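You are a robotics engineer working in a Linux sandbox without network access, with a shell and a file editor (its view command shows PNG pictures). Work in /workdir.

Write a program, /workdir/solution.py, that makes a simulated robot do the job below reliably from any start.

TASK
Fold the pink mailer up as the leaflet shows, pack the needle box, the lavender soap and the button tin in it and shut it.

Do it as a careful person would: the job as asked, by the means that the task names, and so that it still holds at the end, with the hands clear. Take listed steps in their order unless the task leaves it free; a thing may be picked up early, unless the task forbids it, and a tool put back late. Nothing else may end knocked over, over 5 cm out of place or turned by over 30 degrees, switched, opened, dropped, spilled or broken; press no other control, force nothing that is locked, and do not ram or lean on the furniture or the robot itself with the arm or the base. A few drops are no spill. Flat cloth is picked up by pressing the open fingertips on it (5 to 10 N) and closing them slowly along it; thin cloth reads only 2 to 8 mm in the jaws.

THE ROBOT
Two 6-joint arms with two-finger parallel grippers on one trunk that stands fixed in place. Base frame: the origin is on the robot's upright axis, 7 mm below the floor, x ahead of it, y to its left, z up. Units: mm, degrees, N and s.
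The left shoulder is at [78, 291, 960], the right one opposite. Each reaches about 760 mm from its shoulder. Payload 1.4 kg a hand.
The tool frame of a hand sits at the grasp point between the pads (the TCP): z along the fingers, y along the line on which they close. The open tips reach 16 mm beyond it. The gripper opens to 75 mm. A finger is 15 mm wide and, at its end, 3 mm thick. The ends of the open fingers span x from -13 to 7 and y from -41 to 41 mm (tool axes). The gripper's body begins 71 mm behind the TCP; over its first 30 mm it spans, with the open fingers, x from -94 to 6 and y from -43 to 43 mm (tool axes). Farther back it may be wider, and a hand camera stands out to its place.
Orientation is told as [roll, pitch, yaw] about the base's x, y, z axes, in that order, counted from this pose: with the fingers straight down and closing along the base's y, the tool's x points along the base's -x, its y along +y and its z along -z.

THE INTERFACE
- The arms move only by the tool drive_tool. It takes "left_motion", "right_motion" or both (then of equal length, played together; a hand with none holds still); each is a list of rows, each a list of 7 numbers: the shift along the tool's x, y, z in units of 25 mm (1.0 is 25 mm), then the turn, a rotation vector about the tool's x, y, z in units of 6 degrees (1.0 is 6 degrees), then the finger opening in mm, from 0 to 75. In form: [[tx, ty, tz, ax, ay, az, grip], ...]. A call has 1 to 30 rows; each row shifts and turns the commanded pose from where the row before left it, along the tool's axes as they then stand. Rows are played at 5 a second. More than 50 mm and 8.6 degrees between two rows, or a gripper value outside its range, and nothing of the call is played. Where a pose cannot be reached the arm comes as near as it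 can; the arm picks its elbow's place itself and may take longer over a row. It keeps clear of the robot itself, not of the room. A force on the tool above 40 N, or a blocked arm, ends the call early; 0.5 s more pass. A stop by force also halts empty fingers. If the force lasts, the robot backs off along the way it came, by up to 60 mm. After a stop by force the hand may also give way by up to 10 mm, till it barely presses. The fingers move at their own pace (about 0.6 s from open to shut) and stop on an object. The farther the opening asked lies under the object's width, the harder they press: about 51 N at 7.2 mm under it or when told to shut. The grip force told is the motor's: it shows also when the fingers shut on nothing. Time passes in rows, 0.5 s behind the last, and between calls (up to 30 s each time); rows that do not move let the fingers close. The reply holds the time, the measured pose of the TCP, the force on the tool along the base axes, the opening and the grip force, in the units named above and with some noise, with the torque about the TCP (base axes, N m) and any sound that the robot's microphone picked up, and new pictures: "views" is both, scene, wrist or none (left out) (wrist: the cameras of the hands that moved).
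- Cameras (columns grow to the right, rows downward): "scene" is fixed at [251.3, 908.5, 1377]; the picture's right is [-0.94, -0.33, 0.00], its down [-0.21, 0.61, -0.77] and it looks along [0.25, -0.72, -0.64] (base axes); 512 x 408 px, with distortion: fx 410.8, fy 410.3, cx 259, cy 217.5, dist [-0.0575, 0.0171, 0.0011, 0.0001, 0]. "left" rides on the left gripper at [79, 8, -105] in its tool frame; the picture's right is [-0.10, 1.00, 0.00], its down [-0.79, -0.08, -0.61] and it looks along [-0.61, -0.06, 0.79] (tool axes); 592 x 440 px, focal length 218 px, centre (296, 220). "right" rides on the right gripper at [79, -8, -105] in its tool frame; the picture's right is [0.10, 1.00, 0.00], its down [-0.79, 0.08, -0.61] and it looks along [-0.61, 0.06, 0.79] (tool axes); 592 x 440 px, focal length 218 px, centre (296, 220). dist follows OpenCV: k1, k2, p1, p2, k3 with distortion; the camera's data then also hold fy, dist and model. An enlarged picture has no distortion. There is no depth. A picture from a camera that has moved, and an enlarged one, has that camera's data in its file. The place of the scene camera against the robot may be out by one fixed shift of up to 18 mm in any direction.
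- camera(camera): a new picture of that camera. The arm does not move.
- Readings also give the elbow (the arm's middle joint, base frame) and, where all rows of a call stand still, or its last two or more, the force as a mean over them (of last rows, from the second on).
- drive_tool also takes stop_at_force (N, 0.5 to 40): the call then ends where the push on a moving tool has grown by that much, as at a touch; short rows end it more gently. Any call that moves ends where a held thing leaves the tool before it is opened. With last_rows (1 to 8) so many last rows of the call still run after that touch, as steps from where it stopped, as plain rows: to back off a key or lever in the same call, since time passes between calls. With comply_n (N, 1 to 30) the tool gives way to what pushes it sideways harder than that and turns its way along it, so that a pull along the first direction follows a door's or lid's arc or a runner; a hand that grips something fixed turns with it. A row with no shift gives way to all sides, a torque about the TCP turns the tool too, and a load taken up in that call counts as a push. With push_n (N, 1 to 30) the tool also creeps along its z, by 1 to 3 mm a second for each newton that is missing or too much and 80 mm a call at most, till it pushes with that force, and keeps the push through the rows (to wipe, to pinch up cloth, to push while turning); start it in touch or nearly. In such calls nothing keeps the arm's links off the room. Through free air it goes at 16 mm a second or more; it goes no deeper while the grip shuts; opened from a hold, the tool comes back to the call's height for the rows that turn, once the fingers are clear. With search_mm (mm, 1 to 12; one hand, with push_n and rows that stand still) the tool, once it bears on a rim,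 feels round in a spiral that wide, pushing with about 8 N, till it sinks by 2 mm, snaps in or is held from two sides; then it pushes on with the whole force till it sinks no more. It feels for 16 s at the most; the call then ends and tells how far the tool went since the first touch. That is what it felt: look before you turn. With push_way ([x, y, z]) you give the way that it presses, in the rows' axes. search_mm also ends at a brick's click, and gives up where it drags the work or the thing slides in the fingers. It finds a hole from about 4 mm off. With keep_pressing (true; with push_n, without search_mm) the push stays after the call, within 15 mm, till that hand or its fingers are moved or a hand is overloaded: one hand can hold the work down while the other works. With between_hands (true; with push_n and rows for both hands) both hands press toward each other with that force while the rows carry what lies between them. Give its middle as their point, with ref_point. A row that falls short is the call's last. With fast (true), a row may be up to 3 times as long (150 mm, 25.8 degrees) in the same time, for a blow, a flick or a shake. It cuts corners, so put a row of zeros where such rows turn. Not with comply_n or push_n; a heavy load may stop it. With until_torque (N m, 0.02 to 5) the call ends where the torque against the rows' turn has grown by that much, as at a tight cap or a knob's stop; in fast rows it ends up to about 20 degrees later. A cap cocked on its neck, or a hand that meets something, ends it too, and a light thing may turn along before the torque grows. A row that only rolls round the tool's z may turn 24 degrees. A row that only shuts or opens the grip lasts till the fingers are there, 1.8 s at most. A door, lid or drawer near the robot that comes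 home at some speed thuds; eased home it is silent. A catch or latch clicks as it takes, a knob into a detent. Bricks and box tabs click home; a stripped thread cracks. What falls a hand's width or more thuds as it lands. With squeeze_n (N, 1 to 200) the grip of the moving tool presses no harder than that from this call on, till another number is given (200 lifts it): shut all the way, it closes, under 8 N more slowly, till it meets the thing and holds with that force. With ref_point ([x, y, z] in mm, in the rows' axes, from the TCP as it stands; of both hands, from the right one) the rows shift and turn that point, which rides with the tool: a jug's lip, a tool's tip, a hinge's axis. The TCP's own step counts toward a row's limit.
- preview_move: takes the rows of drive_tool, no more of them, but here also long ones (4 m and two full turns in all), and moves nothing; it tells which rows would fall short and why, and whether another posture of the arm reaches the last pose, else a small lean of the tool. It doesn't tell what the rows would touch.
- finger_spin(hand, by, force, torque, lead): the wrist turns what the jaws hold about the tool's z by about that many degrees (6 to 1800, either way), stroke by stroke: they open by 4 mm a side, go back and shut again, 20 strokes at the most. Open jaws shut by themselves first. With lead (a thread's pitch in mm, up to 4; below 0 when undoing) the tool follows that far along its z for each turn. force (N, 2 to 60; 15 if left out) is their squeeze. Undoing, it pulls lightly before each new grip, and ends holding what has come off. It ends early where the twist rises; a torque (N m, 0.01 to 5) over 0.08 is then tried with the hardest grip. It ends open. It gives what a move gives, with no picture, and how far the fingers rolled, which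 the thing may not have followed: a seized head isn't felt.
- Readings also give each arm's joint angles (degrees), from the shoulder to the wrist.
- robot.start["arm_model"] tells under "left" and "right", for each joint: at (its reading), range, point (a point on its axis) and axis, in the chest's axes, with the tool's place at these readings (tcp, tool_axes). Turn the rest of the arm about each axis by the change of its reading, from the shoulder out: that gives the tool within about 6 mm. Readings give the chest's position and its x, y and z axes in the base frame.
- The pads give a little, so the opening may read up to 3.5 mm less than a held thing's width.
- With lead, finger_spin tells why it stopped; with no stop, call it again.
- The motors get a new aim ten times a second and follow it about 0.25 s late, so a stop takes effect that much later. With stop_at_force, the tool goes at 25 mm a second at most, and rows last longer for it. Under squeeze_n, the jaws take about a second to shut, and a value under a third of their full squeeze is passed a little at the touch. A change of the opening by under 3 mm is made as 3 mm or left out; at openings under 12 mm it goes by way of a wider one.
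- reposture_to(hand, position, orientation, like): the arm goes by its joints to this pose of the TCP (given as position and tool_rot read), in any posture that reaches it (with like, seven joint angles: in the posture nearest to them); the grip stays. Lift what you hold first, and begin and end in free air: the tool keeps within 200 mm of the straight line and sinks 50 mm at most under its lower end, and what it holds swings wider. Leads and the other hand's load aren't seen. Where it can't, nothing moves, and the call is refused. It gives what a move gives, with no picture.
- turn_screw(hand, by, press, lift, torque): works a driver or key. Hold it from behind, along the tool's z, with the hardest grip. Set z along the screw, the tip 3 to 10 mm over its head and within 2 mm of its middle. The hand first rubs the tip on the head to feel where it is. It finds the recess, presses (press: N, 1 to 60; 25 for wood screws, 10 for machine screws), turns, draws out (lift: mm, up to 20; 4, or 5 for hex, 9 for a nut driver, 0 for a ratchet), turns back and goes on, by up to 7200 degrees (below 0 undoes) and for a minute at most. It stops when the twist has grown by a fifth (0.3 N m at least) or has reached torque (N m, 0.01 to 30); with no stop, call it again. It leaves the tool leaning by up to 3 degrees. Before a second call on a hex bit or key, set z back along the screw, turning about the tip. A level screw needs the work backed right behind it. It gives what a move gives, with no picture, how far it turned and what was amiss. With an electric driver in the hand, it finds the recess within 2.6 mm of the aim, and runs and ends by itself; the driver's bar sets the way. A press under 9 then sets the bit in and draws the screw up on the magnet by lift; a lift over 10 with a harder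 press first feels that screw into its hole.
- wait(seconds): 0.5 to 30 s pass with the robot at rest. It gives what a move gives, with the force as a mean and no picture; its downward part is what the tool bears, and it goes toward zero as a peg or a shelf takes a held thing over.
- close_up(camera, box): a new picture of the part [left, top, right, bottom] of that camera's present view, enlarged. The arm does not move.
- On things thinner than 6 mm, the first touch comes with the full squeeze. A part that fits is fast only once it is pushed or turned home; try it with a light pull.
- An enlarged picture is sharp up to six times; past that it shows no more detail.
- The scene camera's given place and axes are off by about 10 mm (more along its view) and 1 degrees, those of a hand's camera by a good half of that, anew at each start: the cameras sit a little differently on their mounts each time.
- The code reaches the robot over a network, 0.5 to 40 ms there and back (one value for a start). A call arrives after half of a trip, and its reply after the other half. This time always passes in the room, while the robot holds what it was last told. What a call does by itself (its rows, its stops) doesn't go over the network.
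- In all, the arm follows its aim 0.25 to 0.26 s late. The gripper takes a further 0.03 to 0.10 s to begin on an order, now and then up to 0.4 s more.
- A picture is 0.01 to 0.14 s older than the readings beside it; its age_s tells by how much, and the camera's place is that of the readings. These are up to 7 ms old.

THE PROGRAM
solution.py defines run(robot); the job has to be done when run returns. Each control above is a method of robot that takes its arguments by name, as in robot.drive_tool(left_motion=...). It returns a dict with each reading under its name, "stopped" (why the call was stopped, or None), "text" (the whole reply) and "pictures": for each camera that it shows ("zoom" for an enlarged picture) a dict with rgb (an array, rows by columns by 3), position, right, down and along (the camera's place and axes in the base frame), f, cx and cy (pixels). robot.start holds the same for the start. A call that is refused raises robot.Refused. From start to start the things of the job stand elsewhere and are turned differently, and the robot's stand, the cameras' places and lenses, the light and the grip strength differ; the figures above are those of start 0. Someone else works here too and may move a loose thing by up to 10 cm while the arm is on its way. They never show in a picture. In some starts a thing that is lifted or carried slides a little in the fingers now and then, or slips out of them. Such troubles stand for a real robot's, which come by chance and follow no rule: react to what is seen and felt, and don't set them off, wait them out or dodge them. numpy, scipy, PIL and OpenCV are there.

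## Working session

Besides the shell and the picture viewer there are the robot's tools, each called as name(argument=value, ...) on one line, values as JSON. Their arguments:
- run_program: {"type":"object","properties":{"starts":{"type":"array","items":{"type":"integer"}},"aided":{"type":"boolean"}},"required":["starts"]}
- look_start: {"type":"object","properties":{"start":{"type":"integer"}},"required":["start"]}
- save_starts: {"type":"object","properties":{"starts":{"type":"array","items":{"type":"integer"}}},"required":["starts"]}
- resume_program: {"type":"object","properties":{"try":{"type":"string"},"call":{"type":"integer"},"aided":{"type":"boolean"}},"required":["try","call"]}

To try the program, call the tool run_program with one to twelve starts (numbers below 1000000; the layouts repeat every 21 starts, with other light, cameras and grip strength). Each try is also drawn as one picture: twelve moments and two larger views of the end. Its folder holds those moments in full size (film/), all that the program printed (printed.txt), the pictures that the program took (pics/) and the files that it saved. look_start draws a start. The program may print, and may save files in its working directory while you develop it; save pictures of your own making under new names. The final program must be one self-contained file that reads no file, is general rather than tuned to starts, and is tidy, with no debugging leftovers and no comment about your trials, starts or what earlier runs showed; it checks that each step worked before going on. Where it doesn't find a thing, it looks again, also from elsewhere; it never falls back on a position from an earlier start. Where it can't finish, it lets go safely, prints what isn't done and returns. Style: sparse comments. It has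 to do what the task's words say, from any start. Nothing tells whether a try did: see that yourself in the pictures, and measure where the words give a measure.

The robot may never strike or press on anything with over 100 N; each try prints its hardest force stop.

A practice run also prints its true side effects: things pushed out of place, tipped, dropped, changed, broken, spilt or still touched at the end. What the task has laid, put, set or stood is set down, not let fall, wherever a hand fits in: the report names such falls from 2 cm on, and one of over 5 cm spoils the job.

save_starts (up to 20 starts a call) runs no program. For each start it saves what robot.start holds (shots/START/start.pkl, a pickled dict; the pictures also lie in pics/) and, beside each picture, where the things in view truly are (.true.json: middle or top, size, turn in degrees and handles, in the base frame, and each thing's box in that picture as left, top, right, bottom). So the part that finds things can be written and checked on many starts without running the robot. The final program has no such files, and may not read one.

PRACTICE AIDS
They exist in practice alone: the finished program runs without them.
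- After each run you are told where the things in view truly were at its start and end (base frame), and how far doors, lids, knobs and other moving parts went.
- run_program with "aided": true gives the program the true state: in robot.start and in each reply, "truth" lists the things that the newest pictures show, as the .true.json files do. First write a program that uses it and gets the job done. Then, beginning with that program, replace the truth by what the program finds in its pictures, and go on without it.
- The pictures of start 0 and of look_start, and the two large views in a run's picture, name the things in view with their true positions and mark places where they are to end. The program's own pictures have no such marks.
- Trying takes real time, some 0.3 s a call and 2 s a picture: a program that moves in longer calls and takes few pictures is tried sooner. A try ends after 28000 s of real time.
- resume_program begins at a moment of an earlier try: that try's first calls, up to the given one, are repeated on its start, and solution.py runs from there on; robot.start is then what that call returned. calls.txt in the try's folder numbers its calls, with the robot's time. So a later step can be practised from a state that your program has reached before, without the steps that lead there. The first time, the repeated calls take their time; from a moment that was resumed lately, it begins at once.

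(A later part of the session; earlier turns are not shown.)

```bash
cd /workdir && cat src/40_vision.py src/50_survey.py exp/dbg.py exp/feas.py exp/e38.py exp/dry.py
```

```text
# ---------------------------------------------------------------- seeing

class View:
    """A picture with its camera."""

    def __init__(self, picture, rig, arm=None):
        self.arm, self.rig = arm, rig
        self.rgb = np.asarray(picture['rgb'])
        self.size = vec(self.rgb.shape[1], self.rgb.shape[0])
        self.f = vec(picture['f'], picture.get('fy', picture['f']))
        self.middle = vec(picture['cx'], picture['cy']) - 0.5
        if 'dist' in picture:
            lens = np.array([[self.f[0], 0, self.middle[0]], [0, self.f[1], self.middle[1]], [0, 0, 1]])
            self.rgb = cv2.undistort(self.rgb, lens, np.asarray(picture['dist'], float))
        axes = Rotation.from_matrix(np.array([picture[k] for k in ('right', 'down', 'along')]).T).as_matrix()
        self.told = np.array(picture['position'], float), axes
        self.postures = {each: each.q.copy() for each in rig.arms}
        if arm:
            if not hasattr(arm, 'camera'):
                tip, tool = arm.reading
                arm.camera = (self.told[0] - tip) @ tool, tool.T @ axes
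            tool = axes @ arm.camera[1].T
            self.postures[arm] = solve(arm.side, self.told[0] - tool @ arm.camera[0], tool)[0]
        red, green, blue = np.moveaxis(np.log(cv2.GaussianBlur(self.rgb.astype(np.float32), (0, 0), 0.8) + 4), 2, 0)
        self.tones = np.dstack([red + blue - 2 * green, red - blue, red])  # pinkness, warmth, brightness
        self.place()

    def place(self, slip=np.zeros(6)):
        """Work out the camera's true pose; slip is a further small shift and turn of it."""
        if self.arm:
            point, axes, _ = chain(self.arm.side, self.postures[self.arm] + self.arm.offsets)
            self.hand = point + slip[:3], turn(slip[3:]) @ axes
            self.eye = self.hand[0] + self.hand[1] @ (self.arm.camera[0] + self.arm.mount[:3])
            self.axes = self.hand[1] @ turn(self.arm.mount[3:]) @ self.arm.camera[1]
        else:
            mount = self.rig.scene_mount + slip * 0.3
            self.eye, self.axes = self.told[0] + mount[:3], turn(mount[3:]) @ self.told[1]

    def project(self, points):
        seen = (points - self.eye) @ self.axes
        return seen[..., :2] / np.maximum(seen[..., 2:], 1e-3) * self.f + self.middle

    def rays(self, pixels):
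        flat = (np.asarray(pixels, float) - self.middle) / self.f
        return np.concatenate([flat, np.ones(flat.shape[:-1] + (1,))], -1) @ self.axes.T

    def ground(self, pixels, height):
        rays = self.rays(pixels)
        return self.eye + rays * (height - self.eye[2]) / np.minimum(rays[..., 2:], -1e-3)

    def within(self, pixels, margin=2):
        return ((pixels >= margin) & (pixels <= self.size - 1 - margin)).all(-1)

    def sample(self, pixels):
        """The tones at a two-dimensional array of pixels."""
        pixels = np.clip(pixels, -9, 2000).astype(np.float32)
        return cv2.remap(self.tones, pixels[..., 0], pixels[..., 1], cv2.INTER_LINEAR,
                         borderMode=cv2.BORDER_REPLICATE)

    def clear(self, pixels):
        """Which pixels lie in the picture and are not covered by the robot's links."""
        rays = self.rays(pixels)
        rays /= np.linalg.norm(rays, axis=-1, keepdims=True)
        free = self.within(pixels)
        for arm, q in self.postures.items():
            if arm is not self.arm:
                joints = chain(arm.side, q + arm.offsets)[2]
                for (a, _), (b, _) in zip(joints[1:4], joints[2:5]):
                    for ball in np.linspace(a, b, 6) - self.eye:
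                        ahead = rays @ ball
                        free &= (ahead < 0) | (ball @ ball - ahead ** 2 > 55 ** 2)
        return free


def is_pink(tones):
    return (tones[..., 0] > 0.18) & (tones[..., 0] < 0.75) & (tones[..., 1] < 0.7) & (tones[..., 2] > 4.3)


def is_wood(tones):
    return (tones[..., 0] < 0.03) & (tones[..., 1] > 0.15) & (tones[..., 2] > 4.4)


def fingertips(view):
    """The pixels of the two open fingers' ends."""
    found = []
    for x, y in view.project(view.hand[0] + (TIP_MARKS - TIP) @ view.hand[1].T).astype(int):
        patch = view.rgb[y - 30:y + 45, x - 36:x + 36].max(2).astype(np.float32)
        patch = cv2.resize(cv2.GaussianBlur(patch, (0, 0), 0.6), None, fx=4, fy=4, interpolation=cv2.INTER_CUBIC)
        dark, light = np.percentile(patch[-60:], 10), np.median(patch[:150])
        labels = ndimage.label(ndimage.binary_opening(patch < (dark + light) / 2, np.ones((7, 7))))[0]
        if light < dark + 50 or not labels[-1].any():
            return None
        rows, columns = np.nonzero(labels == np.bincount(labels[-1][labels[-1] > 0]).argmax())
        end = rows <= rows.min() + 6
        found.append([(columns[end].mean() + 0.5) / 4 - 0.5 + x - 36, rows.min() / 4 - 0.5 + y - 30])
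    return np.array(found)


def match_edges(view, mailer, reach):
    """Pair the mailer's outline with pink edges up to reach mm away: panel, flat point, pixel, normal."""
    turns, shifts = mailer.placements()
    turns, shifts = turns[EDGE_PANEL], shifts[EDGE_PANEL]
    points = shifts + np.einsum('nij,nj->ni', turns, EDGE_POINT)
    outward, face = np.einsum('nij,nj->ni', turns, EDGE_OUTWARD), turns[:, :, 2]
    pixels = view.project(points)
    along = view.project(points + np.cross(face, outward)) - pixels
    normal = along[:, ::-1] * [1, -1] / (np.linalg.norm(along, axis=1, keepdims=True) + 1e-9)
    normal *= np.sign(((view.project(points + outward) - pixels) * normal).sum(1, keepdims=True))
    rim = CARD / 2 * np.sign(((view.project(points + face) - pixels) * normal).sum(1, keepdims=True))
    pixels = view.project(points + face * rim)
    depth = (points - view.eye) @ view.axes[:, 2]
    scale = view.f[0] / np.maximum(depth, 1)
    use = np.nonzero((depth > 30) & view.clear(pixels))[0]
    for gap in (1.0, 4.0):
        beside = pixels[use] + normal[use] * np.maximum(gap * scale[use, None], gap * 0.75)
        use = use[np.isinf(mailer.cast(view.eye, view.rays(beside))).all(0)]
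    if not len(use):
        return use, np.zeros((0, 3)), np.zeros((0, 2)), np.zeros((0, 2)), use
    span = np.clip(reach * scale[use], 2.5, 70)
    steps = np.arange(-int(span.max()) - 4, int(span.max()) + 5)
    line = pixels[use, None] + normal[use, None] * steps[:, None]
    tones = view.sample(line)
    level = tones[..., 0] - 0.12
    edge = ((level[:, 3:-4] > 0) & (level[:, 4:-3] <= 0) & is_pink(tones)[:, :-7] & is_wood(tones)[:, 7:]
            & (tones[:, 7:, 2] > tones[:, :-7, 2] - 0.6) & view.within(line)[:, 7:])
    away = np.where(edge, abs(steps[3:-4] + 0.5), np.inf)
    best, good = away.argmin(1) + 3, away.min(1) <= span
    before, after = level[good, best[good]], level[good, best[good] + 1]
    hit = use[good]
    found = pixels[hit] + normal[hit] * (steps[best[good]] + before / (before - after))[:, None]
    return EDGE_PANEL[hit], EDGE_POINT[hit] + Z * rim[hit], found, normal[hit], EDGE_PANEL[use]


def edge_errors(view, placements, match):
    panel, flat, found, normal, _ = match
    points = placements[1][panel] + np.einsum('nij,nj->ni', placements[0][panel], flat)
    return ((view.project(points) - found) * normal).sum(1)


def improve(errors, values, prior, spread, tolerance):
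    """Robust Gauss-Newton steps on pixel errors, held to a prior; returns the values and their spread."""
    free = np.nonzero(spread)[0]
    base = errors(values)
    slope = np.stack([errors(values + 0.02 * np.eye(len(values))[i]) - base for i in free], 1) / 0.02
    hold, step = np.diag(spread[free] ** -2.0), np.zeros(len(free))
    for _ in range(5):
        weight = 0.25 / (tolerance ** 2 + (base + slope @ step) ** 2)
        normal = slope.T @ (slope * weight[:, None]) + hold
        step = np.linalg.solve(normal, hold @ (prior - values)[free] - slope.T @ (base * weight))
    values, spread = values.copy(), spread.copy()
    values[free] += step
    spread[free] = np.sqrt(np.diag(np.linalg.inv(normal)))
    errors(values)
    return values, spread


def table_grid(height, cell):
    x, y = np.meshgrid(np.arange(0, 1000, cell), np.arange(-750, 850, cell), indexing='ij')
    return np.dstack([x, y, np.full(x.shape, height)]).astype(float)


def find_blank(views, height, cell=8):
    """Search the whole table for the flat blank; returns it and the share of it that was seen."""
    grid = table_grid(height, cell)
    votes = np.zeros(grid.shape[:2], np.float32)
    for view in views:
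        pixels = view.project(grid)
        tones = view.sample(pixels)
        votes += view.within(pixels) * (is_pink(tones).astype(np.float32) - is_wood(tones))
    half = 330 // cell
    votes = np.pad(np.clip(votes, -1, 1), half)
    around = np.dstack(np.meshgrid(*[np.arange(-half, half + 1) * cell] * 2, indexing='ij'))
    best = (-np.inf, None)
    for yaw in range(-180, 180, 3):
        spot = np.clip(around @ turn(Z * yaw)[:2, :2] * 2 + 700, 0, 1399).astype(int)
        shape = CHART[spot[..., 1], spot[..., 0]] < 255
        pattern = 2.0 * shape - ndimage.binary_dilation(shape, iterations=3)
        _, score, _, (j, i) = cv2.minMaxLoc(cv2.matchTemplate(votes, pattern.astype(np.float32), cv2.TM_CCORR))
        if score / abs(pattern).sum() > best[0]:
            best = score / abs(pattern).sum(), Mailer([*grid[i, j], yaw, 0] + [0] * len(CREASES))
    return best[1], best[0]


def calibrate(rig, views, blank):
    """Fit the joints' offsets, the cameras' mounts and the flat blank's place to pictures of the blank."""
    marks = {}
    for arm in rig.arms:
        own = [view for view in views if view.arm is arm]
        seen = [tips for tips in map(fingertips, own) if tips is not None]
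        if not seen:
            raise Trouble(f'the {arm.side} camera does not show its fingertips')
        marks[own[0]] = np.median(seen, 0)

    def apply(values):
        blank.state[:4], rig.scene_mount = values[:4], values[4:10]
        for arm, part in zip(rig.arms, values[10:].reshape(2, 2, 6)):
            arm.offsets, arm.mount = part
        for view in views:
            view.place()

    def errors(values):
        apply(values)
        placements = blank.placements()
        tips = [(view.project(view.hand[0] + (TIP_MARKS - TIP) @ view.hand[1].T) - pixels).ravel()
                for view, pixels in marks.items()]
        return np.concatenate(tips * 150 + [edge_errors(view, placements, match) * min(1, 400 / view.f[0])
                                            for view, match in zip(views, matches)])

    prior = np.r_[blank.state[:4], np.zeros(30)]
    spread = np.r_[30, 30, 12, 5, [12] * 3, [1] * 3, ([0.6] * 3 + [1.2] * 2 + [2] + [4] * 3 + [0.5] * 3) * 2] / 3
    values = prior
    for reach in (0, 40, 40, 25, 25, 15, 10, 6, 6):
        matches = [match_edges(view, blank, reach) for view in views] if reach else []
        values = improve(errors, values, prior, spread, max(reach / 5, 1.5))[0]
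    return np.median(abs(errors(values)[1200:])), sum(len(m[0]) for m in matches) / sum(len(m[4]) for m in matches)


def track(views, mailer, spread, reaches=(20, 12, 6, 4)):
    """Fit the mailer's state to some pictures, given how far each value may be off; returns the new spread."""
    size = len(mailer.state)

    def errors(values):
        mailer.state = values[:size].copy()
        placements = mailer.placements()
        for i, slip in enumerate(values[size:].reshape(-1, 6)):
            if (slip != slips[i]).any():
                slips[i] = slip
                views[i].place(slip)
        return np.concatenate([edge_errors(view, placements, match) for view, match in zip(views, matches)])

    slips = np.zeros((len(views), 6))
    for view in views:
        view.place()
    values = prior = np.r_[mailer.state, slips.ravel()]
    spread = np.r_[spread, ([1.3] * 3 + [0.3] * 3) * len(views)]
    for reach in reaches:
        matches = [match_edges(view, mailer, reach) for view in views]
        values, left = improve(errors, values, prior, spread, max(reach / 5, 0.8))
    return left[:size]


# ---------------------------------------------------------------- getting to know the place

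USUAL_TABLE = 742.0
PARKED = {'left': vec(25, 5, 95, 70, 0, 0), 'right': vec(-25, 5, 95, 70, 0, 0)}


def by_joints(arm, q):
    """Waypoints from the arm's aim to a posture, straight in its joints."""
    start = solve(arm.side, *arm.aim)[0]
    count = int(abs((q - start) * [2, 2, 2, 1.2, 1.2, 1]).max() / 5.5) + 2
    return [dict(zip(('at', 'axes'), chain(arm.side, each)[:2]), step=40) for each in np.linspace(start, q, count)[1:]]


def lookouts(arm, target, count):
    """Postures, as unlike as can be, from which the hand's camera looks down on a target."""
    chance, found = np.random.default_rng(0), []
    swing = bearing(target - SHOULDER[arm.side])
    for q in chance.uniform([swing - 45, -10, 40, 0, -40, -95], [swing + 45, 60, 125, 82, 40, 95], (20000, 6)):
        tip, axes, joints = chain(arm.side, q)
        eye, gaze = tip + axes @ vec(81, 0, -121), axes @ vec(-0.4, 0, 0.92)
        if (gaze[2] < -0.6 and 130 < tip[2] - target[2] < 300 and 230 < min(tip[0], eye[0])
                and max(tip[0], eye[0], joints[4][0][0]) < 540 and eye[2] - target[2] > 200
                and tip[1] * np.sign(SHOULDER[arm.side][1]) > -120
                and np.linalg.norm(eye + gaze * (target[2] - eye[2]) / gaze[2] - target) < 90):
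            found.append(q)
            if len(found) == 150:
                break
    chosen = found[:1]
    while len(chosen) < min(count, len(found)):
        gaps = np.linalg.norm((np.array(found)[:, None] - chosen) * [1.5, 1.5, 1, 1, 1, 0.5], axis=2)
        chosen.append(found[gaps.min(1).argmax()])
    return sorted(chosen, key=lambda q: q[5])


def survey(rig):
    """Find the blank, and calibrate both arms and all cameras on it."""
    pictures = rig.robot.start['pictures']
    views = [View(pictures['scene'], rig)] + [View(pictures[arm.side], rig, arm) for arm in rig.arms]
    blank, seen = find_blank(views, USUAL_TABLE)
    rig.move_together({arm: by_joints(arm, PARKED[arm.side]) for arm in rig.arms})
    views = [rig.view()]
    for arm in rig.arms:
        ways, errors = [], []
        for q in lookouts(arm, blank.at(0, 60, 0), 9):
            rig.move(arm, *by_joints(arm, q), dict(rows=2))
            ways.append(arm.way)
            errors.append(arm.joints_for(*arm.aim)[0] - arm.q)
            views.append(rig.view(arm))
        arm.lag += (np.array(ways) * errors).sum(0) / (len(ways) + 1)
        arm.sag += np.sum(errors, 0) / (len(ways) + 3)
        rig.move(arm, *by_joints(arm, PARKED[arm.side]))
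    print(calibrate(rig, views, blank))
    for arm in rig.arms:
        arm.aim = chain(arm.side, PARKED[arm.side] + arm.offsets)[:2]
    return blank, views


import pickle, os, time
np.set_printoptions(precision=1,suppress=True,linewidth=200)
TRUE={'front wall':'front','back wall':'back','lid':'lid','tuck flap':'tuck'}
for _n,_s in(('left',-1),('right',1)):
    for _a,_b in(('front ear','front ear'),('back ear','back ear'),('lid wing','wing'),('outer wall','outer'),('wall top','top'),('inner wall','inner')): TRUE[_n+' '+_a]=(_b,_s)
def short(n): return n if isinstance(n,str) else ''.join(w[0] for w in n[0].split())+'-+'[n[1]>0]
def fmt(m): return f'{m.state[:3]} y{m.yaw:.1f} '+' '.join(f'{short(n)}={m[n]:.0f}' for n in CREASES if abs(m[n])>=1)
class Spy:
    def __init__(s,robot):
        s.robot=robot;s.start=robot.start;s.Refused=robot.Refused;s.n=0;s.T={};s.moved=0;s.note(robot.start)
    def note(s,r):
        for t in r.get('truth') or []: t['n']=s.n;s.T[TRUE.get(t['name'].replace('pink mailer ',''),t['name'])]=t
        for l in r['text'].split('\n'):
            if 'sound' in l or 'heard' in l: print('   ##',s.n,l)
        if r.get('stopped'): print('   ## STOP',s.n,r['stopped'])
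    def __getattr__(s,k):
        def f(**kw):
            r=getattr(s.robot,k)(**kw);s.n+=1
            if k=='drive_tool': s.moved=s.n
            s.note(r);return r
        return f
    def true(s):
        m=s.T.get('pink mailer')
        if not m: return ''
        p=f"{[int(c) for c in m['centre']]} y{m['yaw']:.0f} "+(f"t{m['tilt']} " if m['tilt'] else '')
        new=p!=s.__dict__.get('oldp');s.oldp=p
        return (p if new else '')+s.changes()
    def changes(s):
        old=s.__dict__.setdefault('old',{});out=[]
        for n in CREASES:
            if n in s.T and s.T[n]['n']>=s.moved and abs(s.T[n]['now']-old.get(n,0))>=1.5: old[n]=s.T[n]['now'];out.append(f"{short(n)}={old[n]:.0f}")
        return ' '.join(out)
    def mailer(s):
        m=s.T['pink mailer'];return Mailer([*m['centre'],m['yaw'],0]+[s.T[n]['now'] if n in s.T else 0 for n in CREASES])
def overlay(view,m,name=None,reach=6):
    im=np.ascontiguousarray(view.rgb[...,::-1]).copy()
    tu,sh=m.placements();P=sh[EDGE_PANEL]+np.einsum('nij,nj->ni',tu[EDGE_PANEL],EDGE_POINT)
    vis=(m.cast(view.eye,P-view.eye).min(0)>.985)&((P-view.eye)@view.axes[:,2]>10)
    for p in view.project(P[vis]):
        if abs(p).max()<3000: cv2.circle(im,(int(round(p[0])),int(round(p[1]))),1,(255,0,0),-1)
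    for p in match_edges(view,m,reach)[2]: im[int(round(p[1]))%im.shape[0],int(round(p[0]))%im.shape[1]]=(0,255,0)
    if name: cv2.imwrite(name,im)
    return im
def save_state(rig,name,say=1,**more):
    n=rig.robot.n+getattr(rig,'n0',0)
    pickle.dump(dict(arms=[dict(a.__dict__) for a in rig.arms],scene=rig.scene_mount,n=n,more=more),open(name+'.state','wb'));say and print('== state',name,'call',n)
def load_state(rig,path):
    d=pickle.load(open(path,'rb'));rig.scene_mount=d['scene'];rig.n0=d['n']
    for a,s in zip(rig.arms,d['arms']): a.__dict__.update(s)
    return d['more']
def save_views(views,name):
    pickle.dump([{**{k:x for k,x in v.__dict__.items() if k not in('rig','tones')},'arm':v.arm and v.arm.side,'postures':{a.side:q for a,q in v.postures.items()}} for v in views],open(name,'wb'))
def load_views(rig,name):
    out=[]
    for d in pickle.load(open(name,'rb')):
        v=View(dict(rgb=d['rgb'],f=1,cx=0,cy=0,right=X,down=Y,along=Z,position=Z),rig);v.__dict__.update(d)
        v.arm=d['arm'] and getattr(rig,d['arm']);v.postures={getattr(rig,s):q for s,q in d['postures'].items()};v.place();out.append(v)
    return out
def show(rig,arm,m,tag=''):
    I=lambda v:','.join(f'{x:.0f}' for x in v)
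    print(rig.robot.n+getattr(rig,'n0',0),tag,arm.side[0],I(m.local(arm.tip)),'e',I((arm.tip-arm.aim[0])@m.axes),'F',I(arm.felt@m.axes),f'w{arm.width:.1f}' if arm.width>.3 else '',rig.robot.true())
DRY=False
def resume(robot,path):
    rig=Rig(Spy(robot));more=load_state(rig,'/workdir/runs/'+path+'.state');H=globals().get('Job',Hands)(rig,Mailer(more['m'] if len(more['m'])==21 else more['m'][[0,1,2,5,4,*range(6,22)]]))
    if more.get('holder'): H.holder=getattr(rig,more['holder'])
    H.opening=more.get('opening',0)
    H.bias=more.get('bias',vec(4.7,-4.6,-1.8))
    H.twist=more.get('twist',-1.6 if 'start9' in path else 0)
    if path.startswith('008'):
        for a in rig.arms: a.lag=TYPICAL_LAG.copy();a.sag*=0
    return rig,H,H.mailer
def keep(H,name,say=1): save_state(H.rig,name,say,m=H.mailer.state,holder=H.holder and H.holder.side,bias=H.bias,twist=H.twist,opening=H.opening)
def peek(H,tag='',arm=None,adopt=True):
    S=H.rig.robot;[H.rig.view(a) for a in (None,*H.rig.arms)];print('==',S.n+getattr(H.rig,'n0',0),tag,S.true())
    if DRY or not adopt: return
    t=S.T.get('pink mailer')
    if t and t['n']>=S.moved: H.mailer.state[:2]=t['centre'][:2]+H.bias[:2];H.mailer.state[3]=t['yaw']+H.twist
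    for n in CREASES:
        if n in S.T and S.T[n]['n']>=S.moved: H.mailer[n]=S.T[n]['now']
def _note(H,arm,tag):
    if getattr(H,'quiet',0): return
    if not DRY: H.rig.view(arm if tag[0]=='.' else None)
    show(H.rig,arm,H.mailer,tag)
Hands.note=_note
def fresh(robot):
    rig=Rig(Spy(robot));m,views=survey(rig);H=Job(rig,m);rig.view();H.bias=m.centre-rig.robot.T['pink mailer']['centre'];H.twist=wrap(m.yaw-rig.robot.T['pink mailer']['yaw']);print('bias',H.bias,round(H.twist,1),fmt(m));keep(H,'cal');save_views(views,'views.pkl');return rig,H,m
def step(H,f,*a,dry={},quiet=0):
    H.quiet=quiet;name=f+''.join(str(x)[0] for x in a);getattr(H,f)(*a);peek(H,name);keep(H,name,0)
    if DRY:
        for k,v in dry.items(): H.mailer[k]=v
def plan_of(H,path):
    m=H.mailer
    for p in path: print('     ',m.local(p['at']),'z',p['axes'][:,2]@m.axes,'x',p['axes'][:,0]@m.axes,p['q'].round(),round(p.get('grip',-1)))
exec(open('/workdir/exp/off.py').read())
class Done(Exception): pass
def job_at(pose,folds={},z=742):
    r=_R();r.start=pickle.load(open('/workdir/shots/0/start.pkl','rb'));rig=Rig(r)
    return Job(rig,Mailer([pose[0],pose[1],z,pose[2],0]+[0]*len(CREASES)).folded(folds))
def cost_of(step,pose,folds={},*args,verbose=False,why=False,z=742):
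    H=job_at(pose,folds,z);sh=H.share;H.why=why
    def share(strokes,holds):
        if why:
            for i,pts in enumerate(strokes):
                for arm in H.rig.arms: print('  ',i,arm.side,[round(min(H.planner.stroke(arm,pts[:k+1])[0],99)) for k in range(len(pts))],[round(min(H.planner.stroke(arm,[p])[0],99)) for p in pts])
        raise Done(sh(strokes,holds))
    H.share=share
    try: getattr(H,step)(*args)
    except Done as d:
        n,arm,path,hold=d.args[0]
        if verbose: plan_of(H,(hold or [])+path)
    except Trouble: pass
import io,contextlib,multiprocessing
def _one(a):
    o=io.StringIO()
    with contextlib.redirect_stdout(o): cost_of(a[0],a[1],a[2],*a[3])
    t=o.getvalue().split(']')[1].split();return '  - ' if int(t[0])>=90 else f"{t[0]:>3}{t[2][1]}"
def fmap(step,folds,*args,xs=(360,400,440),ys=(0,80,160,240),yaws=(0,-20,-40,-60,-80,-100)):
    print(step,args,'columns yaw',yaws,'blocks x',xs)
    with multiprocessing.get_context('fork').Pool(2) as P:
        for y in ys: print(f'y{y:4}',' |'.join(''.join(P.map(_one,[(step,(x,y,w),folds,args) for w in yaws],1)) for x in xs),flush=True)
def options_of(step,pose,folds,*args,side='right',k=0):
    H=job_at(pose,folds);arm=getattr(H.rig,side)
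    def share(strokes,holds):
        for p in strokes[k]:
            ax=p['options'][::2];at=p['at'](ax) if callable(p['at']) else np.tile(p['at'],(len(ax),1));q,sl=arm.joints_for(at,ax);g=p.get('grip',0)
            lack=H.planner.crowding(arm,q,g,[p['shape']],[],p.get('touch',()))
            print(''.join(('.' if l>8 else 'x') if s<3.5 else '#' if l>8 else str(int(max(l,0))) for s,l in zip(sl,lack)))
        raise Done()
    H.share=share
    try: getattr(H,step)(*args)
    except Done: pass
TRAY={'front':89,'back':89,'lid':-38,**{(k,s):90 for s in(-1,1) for k in('front ear','back ear','outer','top','inner')}}
_ch=Hands.choose
def _choose(H,strokes):
    if getattr(H,'why',0):
        for i,pts in enumerate(strokes):
            for arm in H.rig.arms: print('  ',i,arm.side,[round(min(H.planner.stroke(arm,pts[:k+1])[0],99)) for k in range(len(pts))],[round(min(H.planner.stroke(arm,[p])[0],99)) for p in pts])
    arm,path=_ch(H,strokes);raise Done((0,arm,path,None))
Hands.choose=_choose;Hands.park=lambda H,a:None
def tow(H,*p):
    step(H,'tow',*p,quiet=1)
    if DRY: H.mailer=H.mailer.moved(*p)
def run(robot):
    rig,H,m=resume(robot,'072_start9/fold_tuck');S=rig.robot
    H.planner.boxes=[(vec(750,0,850),vec(90,250,130),np.eye(3))]
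    nt=H.note
    H.note=lambda arm,tag:nt(arm,'.')
    for s in(1,-1):
        if s<0: tow(H,420,20,-72)
        step(H,'start_wing',s,dry={('wing',s):57},quiet=1)
        step(H,'fold_wing',s,dry={('wing',s):93})
    step(H,'raise_lid',dry={'lid':2})
    step(H,'tuck_in',dry={'tuck':115,'lid':65})
    step(H,'press_lid')
# dry run of solution.py against a kinematic fake (reach / typo check)
import sys,pickle,os
os.makedirs('/tmp/dry',exist_ok=True);os.chdir('/tmp/dry')
exec(open('/workdir/solution.py').read())
DRY=True
class Fake:
    class Refused(Exception): pass
    def __init__(s):
        s.start=pickle.load(open('/workdir/shots/19/start.pkl','rb'));s.r=dict(s.start);s.t=0
        s.P={h:[np.array(s.r[h+'_position'],float),Rotation.from_euler('xyz',s.r[h+'_tool_rot'],degrees=True).as_matrix()@DOWN] for h in('left','right')}
    def drive_tool(s,**k):
        for h in s.P:
            for row in k.get(h+'_motion',[]):
                p,R=s.P[h];s.P[h]=[p+R@np.array(row[:3])*25,R@turn(np.array(row[3:6])*6)];s.r[h+'_width']=row[6]
            s.r[h+'_position']=s.P[h][0];s.r[h+'_tool_rot']=Rotation.from_matrix(s.P[h][1]@DOWN).as_euler('xyz',degrees=True)
        s.t+=.5+.2*len(k.get('left_motion') or k.get('right_motion'));s.r['t']=s.t
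        return dict(s.r)
    def camera(s,camera): return dict(s.r)
    def close_up(s,camera,box): return dict(s.r,pictures={'zoom':s.r['pictures'][camera]})
fake=Fake();_ls=load_state
def load_state(rig,path):
    o=_ls(rig,path)
    for a in rig.arms: fake.P[a.side]=[a.command[0]-a.command[1]@TIP,a.command[1]]
    return o
def track(views,m,spread,*a,**k): return spread*0
if len(sys.argv)<2:
    def show(*a,**k): pass
run(fake);print('dry ok, sim time',round(fake.t))
```

```bash
cd /workdir
ls runs/073_start9/film runs/073_start9/pics | tail -22; tail -20 runs/073_start9/printed.txt
```

```text
580_left.json
580_left.png
581_right.json
581_right.png
586_left.json
586_left.png
588_left.json
588_left.png
590_left.json
590_left.png
592_left.json
592_left.png
594_left.json
594_left.png
596_left.json
596_left.png
597_scene.json
597_scene.png
598_left.json
598_left.png
599_right.json
599_right.png
   plan [] 90 (0, 'left')
Traceback (most recent call last):
  File "solution.py", line 1589, in run
    step(H,'raise_lid',dry={'lid':2})
    ~~~~^^^^^^^^^^^^^^^^^^^^^^^^^^^^^
  File "solution.py", line 1571, in step
    H.quiet=quiet;name=f+''.join(str(x)[0] for x in a);getattr(H,f)(*a);peek(H,name);keep(H,name,0)
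                                                       ~~~~~~~~~~~~^^^^
  File "solution.py", line 1446, in raise_lid
    arm, path = self.choose([leading(shapes, (('wing', s), (s * 140, 192), (s, 0)), 26, steady=6, ease=40,
                ~~~~~~~~~~~^^^^^^^^^^^^^^^^^^^^^^^^^^^^^^^^^^^^^^^^^^^^^^^^^^^^^^^^^^^^^^^^^^^^^^^^^^^^^^^
  File "solution.py", line 1278, in choose
    raise Trouble('the hands do not reach')
<run_path>.Trouble: the hands do not reach
```

```bash
cd /workdir && python3 mont.py v/a.png 2 1.3 runs/073_start9/pics/597_scene.png runs/073_start9/pics/598_left.png runs/073_start9/pics/599_right.png; head -40 runs/073_start9/printed.txt | tail -22
```

```text
533 . l -51,97,125 e -2,5,1 F -3,-3,2 w6.8 [411, 28, 734] y-71 t1 lid=-38 w-=172
535 . l -50,87,127 e -1,-0,-1 F -0,2,-4 w39.8 [411, 28, 732] y-71 lid=-40 w-=137
537 . l -122,80,132 e 1,-1,-1 F 0,3,-4 w53.8 w-=96
== 540 fold_wing- 
   plan [] 90 (0, 'left')
Traceback (most recent call last):
  File "solution.py", line 1589, in run
    step(H,'raise_lid',dry={'lid':2})
    ~~~~^^^^^^^^^^^^^^^^^^^^^^^^^^^^^
  File "solution.py", line 1571, in step
    H.quiet=quiet;name=f+''.join(str(x)[0] for x in a);getattr(H,f)(*a);peek(H,name);keep(H,name,0)
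                                                       ~~~~~~~~~~~~^^^^
  File "solution.py", line 1446, in raise_lid
    arm, path = self.choose([leading(shapes, (('wing', s), (s * 140, 192), (s, 0)), 26, steady=6, ease=40,
                ~~~~~~~~~~~^^^^^^^^^^^^^^^^^^^^^^^^^^^^^^^^^^^^^^^^^^^^^^^^^^^^^^^^^^^^^^^^^^^^^^^^^^^^^^^
  File "solution.py", line 1278, in choose
```

View /workdir/v/a.png

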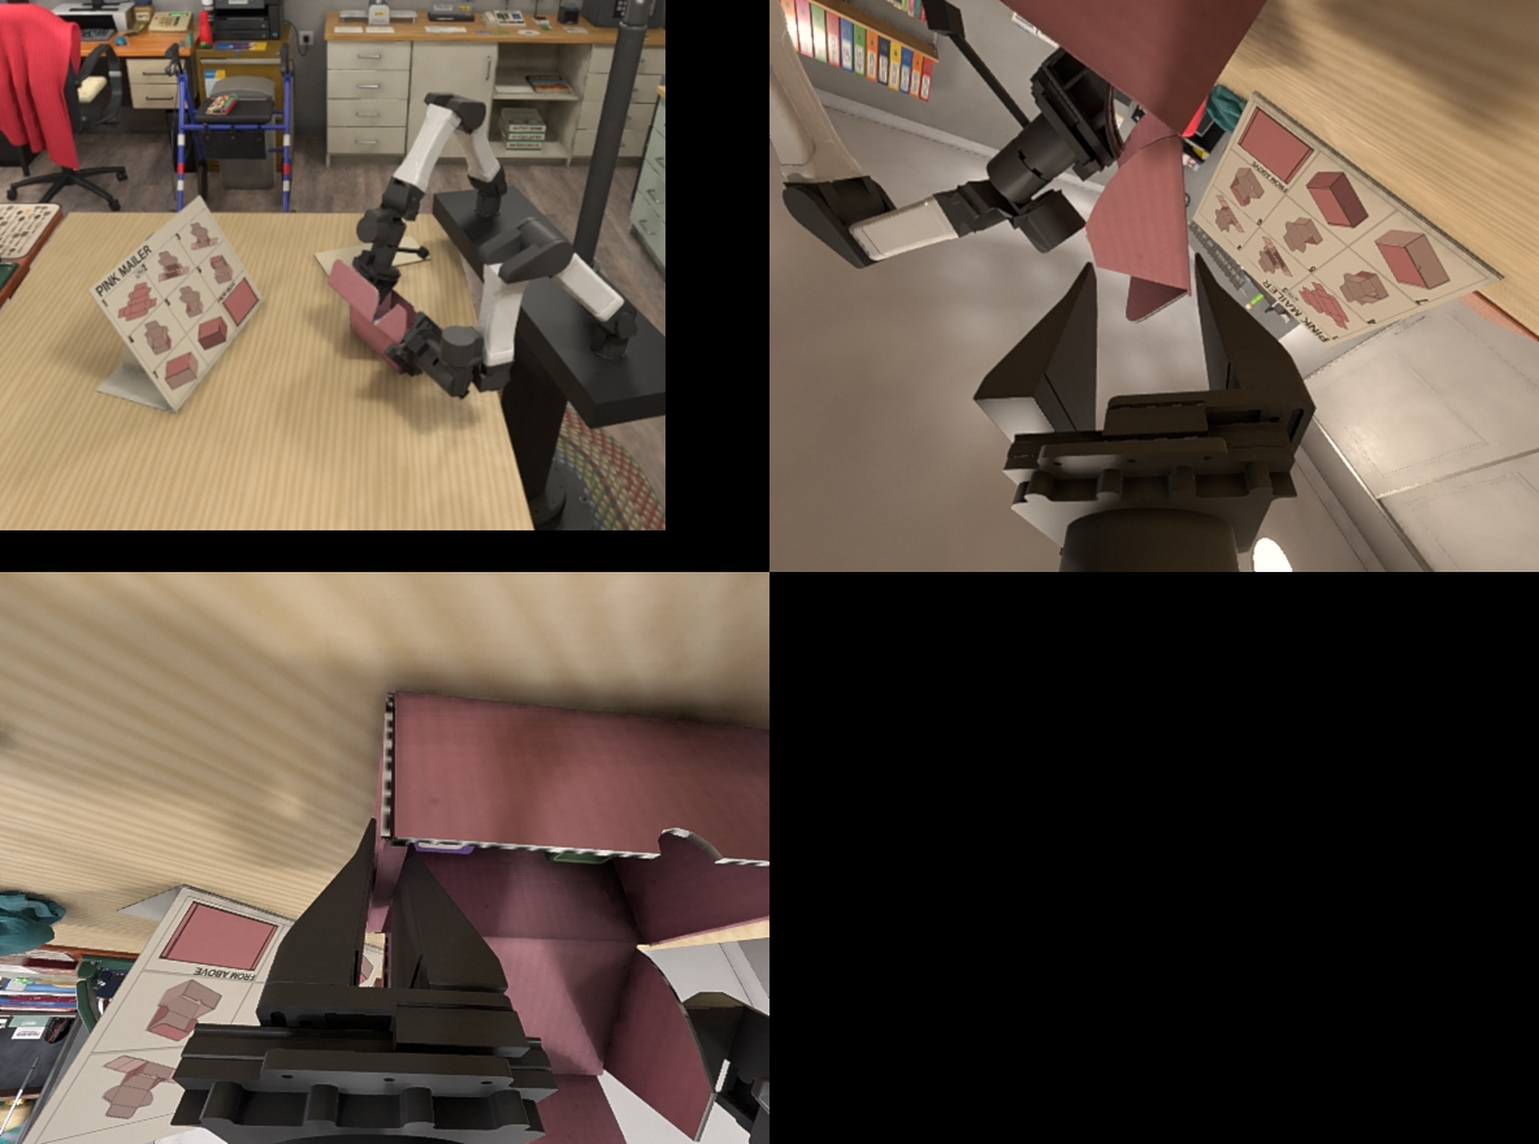

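```bash
cd /workdir && grep -n "lid=" runs/072_start9/printed.txt | cut -c1-150 | head -40
```

```text
2:== 437 tow46- [410, 68, 732] y-103 front=89 back=89 lid=-40 fe-=90 o-=90 t-=89 i-=90 fe+=90 be+=90 o+=90 t+=92 i+=87
6:448 . r 65,132,205 e 1,-8,3 F -2,5,2 w2.1 lid=-32 tuck=11
8:452 . r 64,101,199 e 0,-0,3 F -2,2,0 w2.1 lid=-36 tuck=68
9:454 . r 64,90,182 e -0,2,2 F -1,1,4 w2.1 lid=-38 tuck=96
12:460 . r 64,103,199 e 0,2,4 F 0,-0,-3 w2.1 [411, 65, 732] y-103 lid=-36 tuck=70
17:471 . r 132,89,127 e 3,4,-3 F 1,5,-5 w13.9 [411, 65, 733] y-103 lid=-27 w+=9
18:473 . r 111,91,130 e 4,7,-1 F 4,-3,3 w51.7 [407, 64, 733] y-105 t1 back=91 lid=-16
19:475 . r 84,89,133 e 9,8,1 F 7,-2,4 w54.9 [409, 64, 734] y-104 t1 lid=-6 w+=11
20:477 . r 54,90,129 e 1,4,0 F 4,-4,3 w39.9 [411, 68, 732] y-103 lid=-1 w+=6
21:479 . r 52,93,121 e 3,2,-4 F 3,-1,4  lid=-9
22:481 . r 52,90,128 e 3,5,-1 F -2,4,-5 w39.9 [409, 67, 732] y-104 lid=-1
23:483 . r 120,81,135 e 1,2,1 F -2,2,-4 w54.0 [407, 67, 732] y-105 lid=2 w+=2
24:== 486 fold_wing1 lid=-2
```

```bash
cd /workdir && python3 - <<'E'
s=open('src/70_job.py').read()
a=s.index("    def raise_lid(self):");b=s.index("    def fold_tuck(self):")
s=s[:a]+'''    def raise_lid(self):
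        shapes = [self.mailer.folded({'lid': angle}) for angle in angles(self.mailer['lid'], 10)]
        arm, path = self.choose([leading(shapes, ('tuck', (s * 66, 286), (s, 0.5)), 32, ease=40, steady=100)
                                 for s in (-1, 1)])
        for point in path[3:]:
            point['push'] = -4 * Z * ('turned' in point)
        self.approach(arm, path[0])
        self.guide(arm, path[1:], 1.3, squeeze_n=40)

'''+s[b:]
open('src/70_job.py','w').write(s)
E
cat > exp/e39.py <<'E'
def run(robot):
    rig,H,m=resume(robot,'073_start9/fold_wing-');S=rig.robot
    H.planner.boxes=[(vec(750,0,850),vec(90,250,130),np.eye(3))]
    nt=H.note
    H.note=lambda arm,tag:nt(arm,'.')
    H.let_go();peek(H,'free')
    step(H,'raise_lid',dry={'lid':2})
    step(H,'tuck_in',dry={'tuck':115,'lid':65})
    step(H,'press_lid')
E
./build.sh exp/e39.py && python3 exp/dry.py
```

```text
== 544 free 
   plan [] 2 (0, 'right')
== 557 raise_lid 
   plan [] 8 (0, 'left')
== 573 tuck_in 
   plan [] 1 (0, 'left')
== 584 press_lid 
dry ok, sim time 55
```

resume_program(try="073_start9", call=540, aided=true)

```text
start 9: the program ran to its end; ended at 915 s after 61 calls; force stops 0; side effects: none; picture: runs/074_start9/film.png
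truly, at the start (base frame, mm): pink mailer middle [438.0, -27.0, 732.0], turned -31.0 degrees; needle box middle [362.0, -337.0, 746.0], turned 101.0 degrees; pink mailer inside top [440.0, -24.0, 733.0], turned -31.0 degrees; lavender soap middle [268.0, -349.0, 747.0], turned 92.0 degrees; button tin middle [457.0, -325.0, 747.0], turned 97.0 degrees; narrow cream board middle [362.0, -337.0, 734.0], turned 97.0 degrees; pink mailer left front ear middle [287.0, -43.0, 732.0], turned to -0.0 degrees (shut 90.0, open 0.0); pink mailer left wall top middle [288.0, 64.0, 732.0], turned to 0.0 degrees (shut 90.0, open 0.0); pink mailer left outer wall middle [322.0, 43.0, 732.0], turned to -0.0 degrees (shut 90.0, open 0.0); pink mailer left inner wall middle [255.0, 84.0, 732.0], turned to 0.0 degrees (shut 90.0, open 0.0); pink mailer front wall middle [389.0, -107.0, 732.0], turned to 0.0 degrees (shut 90.0, open 0.0); pink mailer left back ear middle [383.0, 113.0, 732.0], turned to 0.0 degrees (shut 90.0, open 0.0); pink mailer right front ear middle [493.0, -168.0, 732.0], turned to -0.0 degrees (shut 90.0, open 0.0); pink mailer back wall middle [486.0, 52.0, 732.0], turned to -0.0 degrees (shut 90.0, open 0.0); pink mailer left lid wing middle [436.0, 189.0, 732.0], turned to 0.0 degrees (shut 90.0, open 0.0); pink mailer right outer wall middle [553.0, -98.0, 732.0], turned to -0.0 degrees (shut 90.0, open 0.0)
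truly, at the end (base frame, mm): pink mailer lid middle [376.0, 2.0, 838.0], turned to 51.6 degrees (shut 90.0, open 0.0); pink mailer tuck flap middle [302.0, -18.0, 866.0], turned to 45.9 degrees (shut 90.0, open 0.0); pink mailer left lid wing middle [339.0, 79.0, 816.0], turned to 96.0 degrees (shut 90.0, open 0.0); pink mailer right wall top middle [389.0, -93.0, 805.0], turned to 91.0 degrees (shut 90.0, open 0.0); pink mailer left wall top middle [341.0, 91.0, 805.0], turned to 87.9 degrees (shut 90.0, open 0.0); pink mailer back wall middle [419.0, 13.0, 768.0], turned to 91.0 degrees (shut 90.0, open 0.0); pink mailer right outer wall middle [390.0, -96.0, 769.0], turned to 89.6 degrees (shut 90.0, open 0.0); pink mailer left outer wall middle [340.0, 94.0, 769.0], turned to 89.6 degrees (shut 90.0, open 0.0); narrow cream board middle [362.0, -337.0, 734.0], turned 97.0 degrees
truly, parts that move: pink mailer left front ear turns from 90 (shut) to 0 (open) degrees: -0 at the start, -0 to 89.6 on the way, 89.5 at the end; pink mailer left wall top turns from 90 (shut) to 0 (open) degrees: 0 at the start, 0 to 89.3 on the way, 87.9 at the end; pink mailer left outer wall turns from 90 (shut) to 0 (open) degrees: -0 at the start, -0 to 90.1 on the way, 89.6 at the end; pink mailer left inner wall turns from 90 (shut) to 0 (open) degrees: 0 at the start, 0 to 91.5 on the way, 91.5 at the end; pink mailer front wall turns from 90 (shut) to 0 (open) degrees: 0 at the start, 0 to 91.1 on the way, 91 at the end; pink mailer left back ear turns from 90 (shut) to 0 (open) degrees: 0 at the start, 0 to 0 on the way, 0 at the end; pink mailer right front ear turns from 90 (shut) to 0 (open) degrees: -0 at the start, -0 to 89.5 on the way, 89.5 at the end; pink mailer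 back wall turns from 90 (shut) to 0 (open) degrees: -0 at the start, -0 to 91.1 on the way, 91 at the end
== 544 free [404, 16, 732] y-75 front=89 back=90 lid=-43 w-=96 o-=90 t-=88 i-=91 fe+=90 w+=87 o+=90 t+=91 i+=88
   plan [] 2 (0, 'right')
549 . r 68,119,196 e 2,-2,-2 F 0,6,2 w30.4 tuck=58
551 . r 68,122,194 e 2,1,-4 F 0,8,1 w2.3 [403, 17, 732] y-75 tuck=56
553 . r 72,74,199 e 6,-6,-12 F 1,5,2 w2.3 [384, 9, 732] y-76 lid=-35 tuck=62
555 . r 72,28,195 e 6,-8,-17 F -0,5,1 w2.3 [352, -1, 732] y-76 lid=-33 tuck=76
557 . r 71,-5,193 e 5,-0,-6 F 2,0,3 w2.3 [351, -2, 732] y-75 lid=-19 tuck=83
559 . r 71,-4,196 e 5,1,-3 F 2,1,3 w32.2 tuck=70
561 . r 105,-29,208 e 2,-0,-1 F -2,3,-3 w32.2 lid=-35 tuck=59
== 564 raise_lid 
   plan [] 15 (0, 'left')
569 . l 0,130,197 e 0,1,0 F -2,-1,2 w58.2 lid=-33 tuck=63
571 . l -2,20,171 e -2,-10,-8 F 4,4,3 w52.3 lid=23 tuck=82 fe-=90
573 . l -2,9,154 e -2,-11,-4 F 1,-2,4 w41.0 [361, 0, 732] y-76 lid=35 tuck=86
575 . l -1,-8,137 e -1,-9,-3 F -1,-1,4 w41.0 lid=48 tuck=83
577 . l -1,-20,116 e -1,-9,-3 F 5,2,1 w43.9 lid=60 tuck=79
579 . l -1,-25,100 e -1,-8,-2 F -1,-0,3 w48.0 lid=69 w+=89
581 . l -1,-27,83 e -1,-8,-2 F 0,-1,3 w56.2 lid=76 tuck=76
== 585 tuck_in [364, -1, 732] y-75 lid=46 tuck=65
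   plan [] 1 (0, 'left')
589 . l -1,-4,137 e -1,4,0 F 5,4,1  [367, -1, 732] y-75 lid=50 tuck=59
591 . l -7,-30,109 e -7,-8,-9 F 3,4,1  lid=70
593 . l -7,-35,88 e -7,-4,-8 F -1,-1,3  lid=81
595 . l -7,-36,78 e -7,-1,5 F -3,1,8  lid=86 tuck=49
597 . l -7,-36,77 e -7,-1,4 F -0,2,12  front=91 tuck=44
== 601 press_lid lid=52 tuck=46
```

```bash
cd /workdir
sed -n 1,18p runs/073_start9/printed.txt | cut -c1-140
cat > /tmp/f1.py <<'E'
exec(open('/workdir/exp/feas.py').read())
def wall_grips(shape, sides, force=18):
    edges = [(('outer', s), (s * 152, v, 3.4), (s, 0)) for v in (-15, -28,-40) for s in sides]
    out=[dict(leading([shape], edge, ease=40)[1], at=rim(shape, edge)[0], first=rim(shape, edge)[0], grip=30,
                 push=-force * Z, touch=[name for name in NAMES if name[1:] == edge[0][1:] and name[0] != 'wing'])
            for edge in edges]
    edges=[('front',(s*55,-112),(0,-1)) for s in sides]
    return out+[dict(leading([shape], edge, ease=40)[1], at=rim(shape, edge)[0], first=rim(shape, edge)[0], grip=26,
                 push=-force * Z) for edge in edges]
for lid in (5,-38):
    F={**TRAY,'lid':lid,'tuck':58}
    fmap('fold_wing',{**F,('wing',1):50},1,xs=(400,440),ys=(0,80),yaws=(-75,-90,-105,-120))
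    fmap('fold_wing',{**F,('wing',1):90,('wing',-1):50},-1,xs=(400,440),ys=(0,80),yaws=(-45,-60,-75,-90))
    fmap('start_wing',{**F,('wing',1):90},-1,xs=(400,440),ys=(0,80),yaws=(-45,-60,-75,-90))
E
time OMP_NUM_THREADS=1 OPENBLAS_NUM_THREADS=1 python3 /tmp/f1.py
```

```text
   plan ['-', 7] 2 (0, 'right', False)
== 482 start_wing1 [411, 64, 732] y-103 front=89 back=90 lid=-35 tuck=58 fe-=90 be-=90 o-=90 t-=89 i-=91 w+=50 t+=92
   plan ['-', 23] 18 (0, 'right', False)
486 . r 109,84,129 e 2,1,-2 F 2,-3,2 w52.4 w+=64 o+=90
488 . r 79,83,133 e 4,3,-0 F 5,-2,2 w52.4 [411, 65, 732] y-103 lid=-37 w+=101 i+=87
490 . r 57,88,128 e 4,2,-1 F 6,-3,2 w40.6 lid=-40 w+=132
492 . r 53,92,125 e 4,2,-1 F 4,1,4 w6.5 [410, 65, 732] y-103 lid=-36 w+=172
494 . r 52,85,129 e 3,-0,-1 F -1,3,-4 w39.5 lid=-40 w+=138
496 . r 123,80,136 e 0,1,2 F -2,3,-5 w53.6 w+=89
== 499 fold_wing1 
   plan [] 1 (0, 'left')
== 506 tow42- [415, 28, 732] y-72 fe+=90 be+=90
   plan [13, '-'] 16 (0, 'left', True)
== 522 start_wing- [412, 29, 732] y-71 lid=-38 w-=49 w+=87
   plan [21, '-'] 16 (0, 'left', False)
527 . l -107,88,135 e 0,3,5 F -1,-1,-3 w52.4 [412, 28, 732] y-71 w-=68
529 . l -76,84,134 e -1,2,2 F -3,-1,-1 w52.4 w-=103
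531 . l -53,88,130 e -0,1,2 F -2,-3,4 w40.6 [412, 28, 733] y-71 lid=-40 w-=131
fold_wing (1,) columns yaw (-75, -90, -105, -120) blocks x (400, 440)
y   0  27r 23r 48r  -  | 35r 22r 31r 56r
y  80  20r 24r 27r  -  | 22r 25r 24r  - 
fold_wing (-1,) columns yaw (-45, -60, -75, -90) blocks x (400, 440)
y   0   -   -  55l 30l |  -  63l 39l 29l
y  80   -  62l 38l 27l |  -  55l 41l 28l
start_wing (-1,) columns yaw (-45, -60, -75, -90) blocks x (400, 440)
y   0   -   -   -   -  |  -   -  43l 47l
y  80   -   -   -   -  |  -   -  58l  - 
fold_wing (1,) columns yaw (-75, -90, -105, -120) blocks x (400, 440)
y   0   -   -  21r 41r |  -   -  17r 40r
y  80   -  20r 18r 49r |  -  20r 11r 22r
fold_wing (-1,) columns yaw (-45, -60, -75, -90) blocks x (400, 440)
y   0   -  43l 23l  -  |  -  41l 19l  - 
y  80   -  54l 27l  -  |  -  48l  -   - 
start_wing (-1,) columns yaw (-45, -60, -75, -90) blocks x (400, 440)
y   0  13l 11l 14l  -  | 11l 11l 15l  - 
y  80  14l 14l  -   -  | 12l 15l  -   - 
real	0m3.216s
user	0m4.948s
sys	0m0.288s
```

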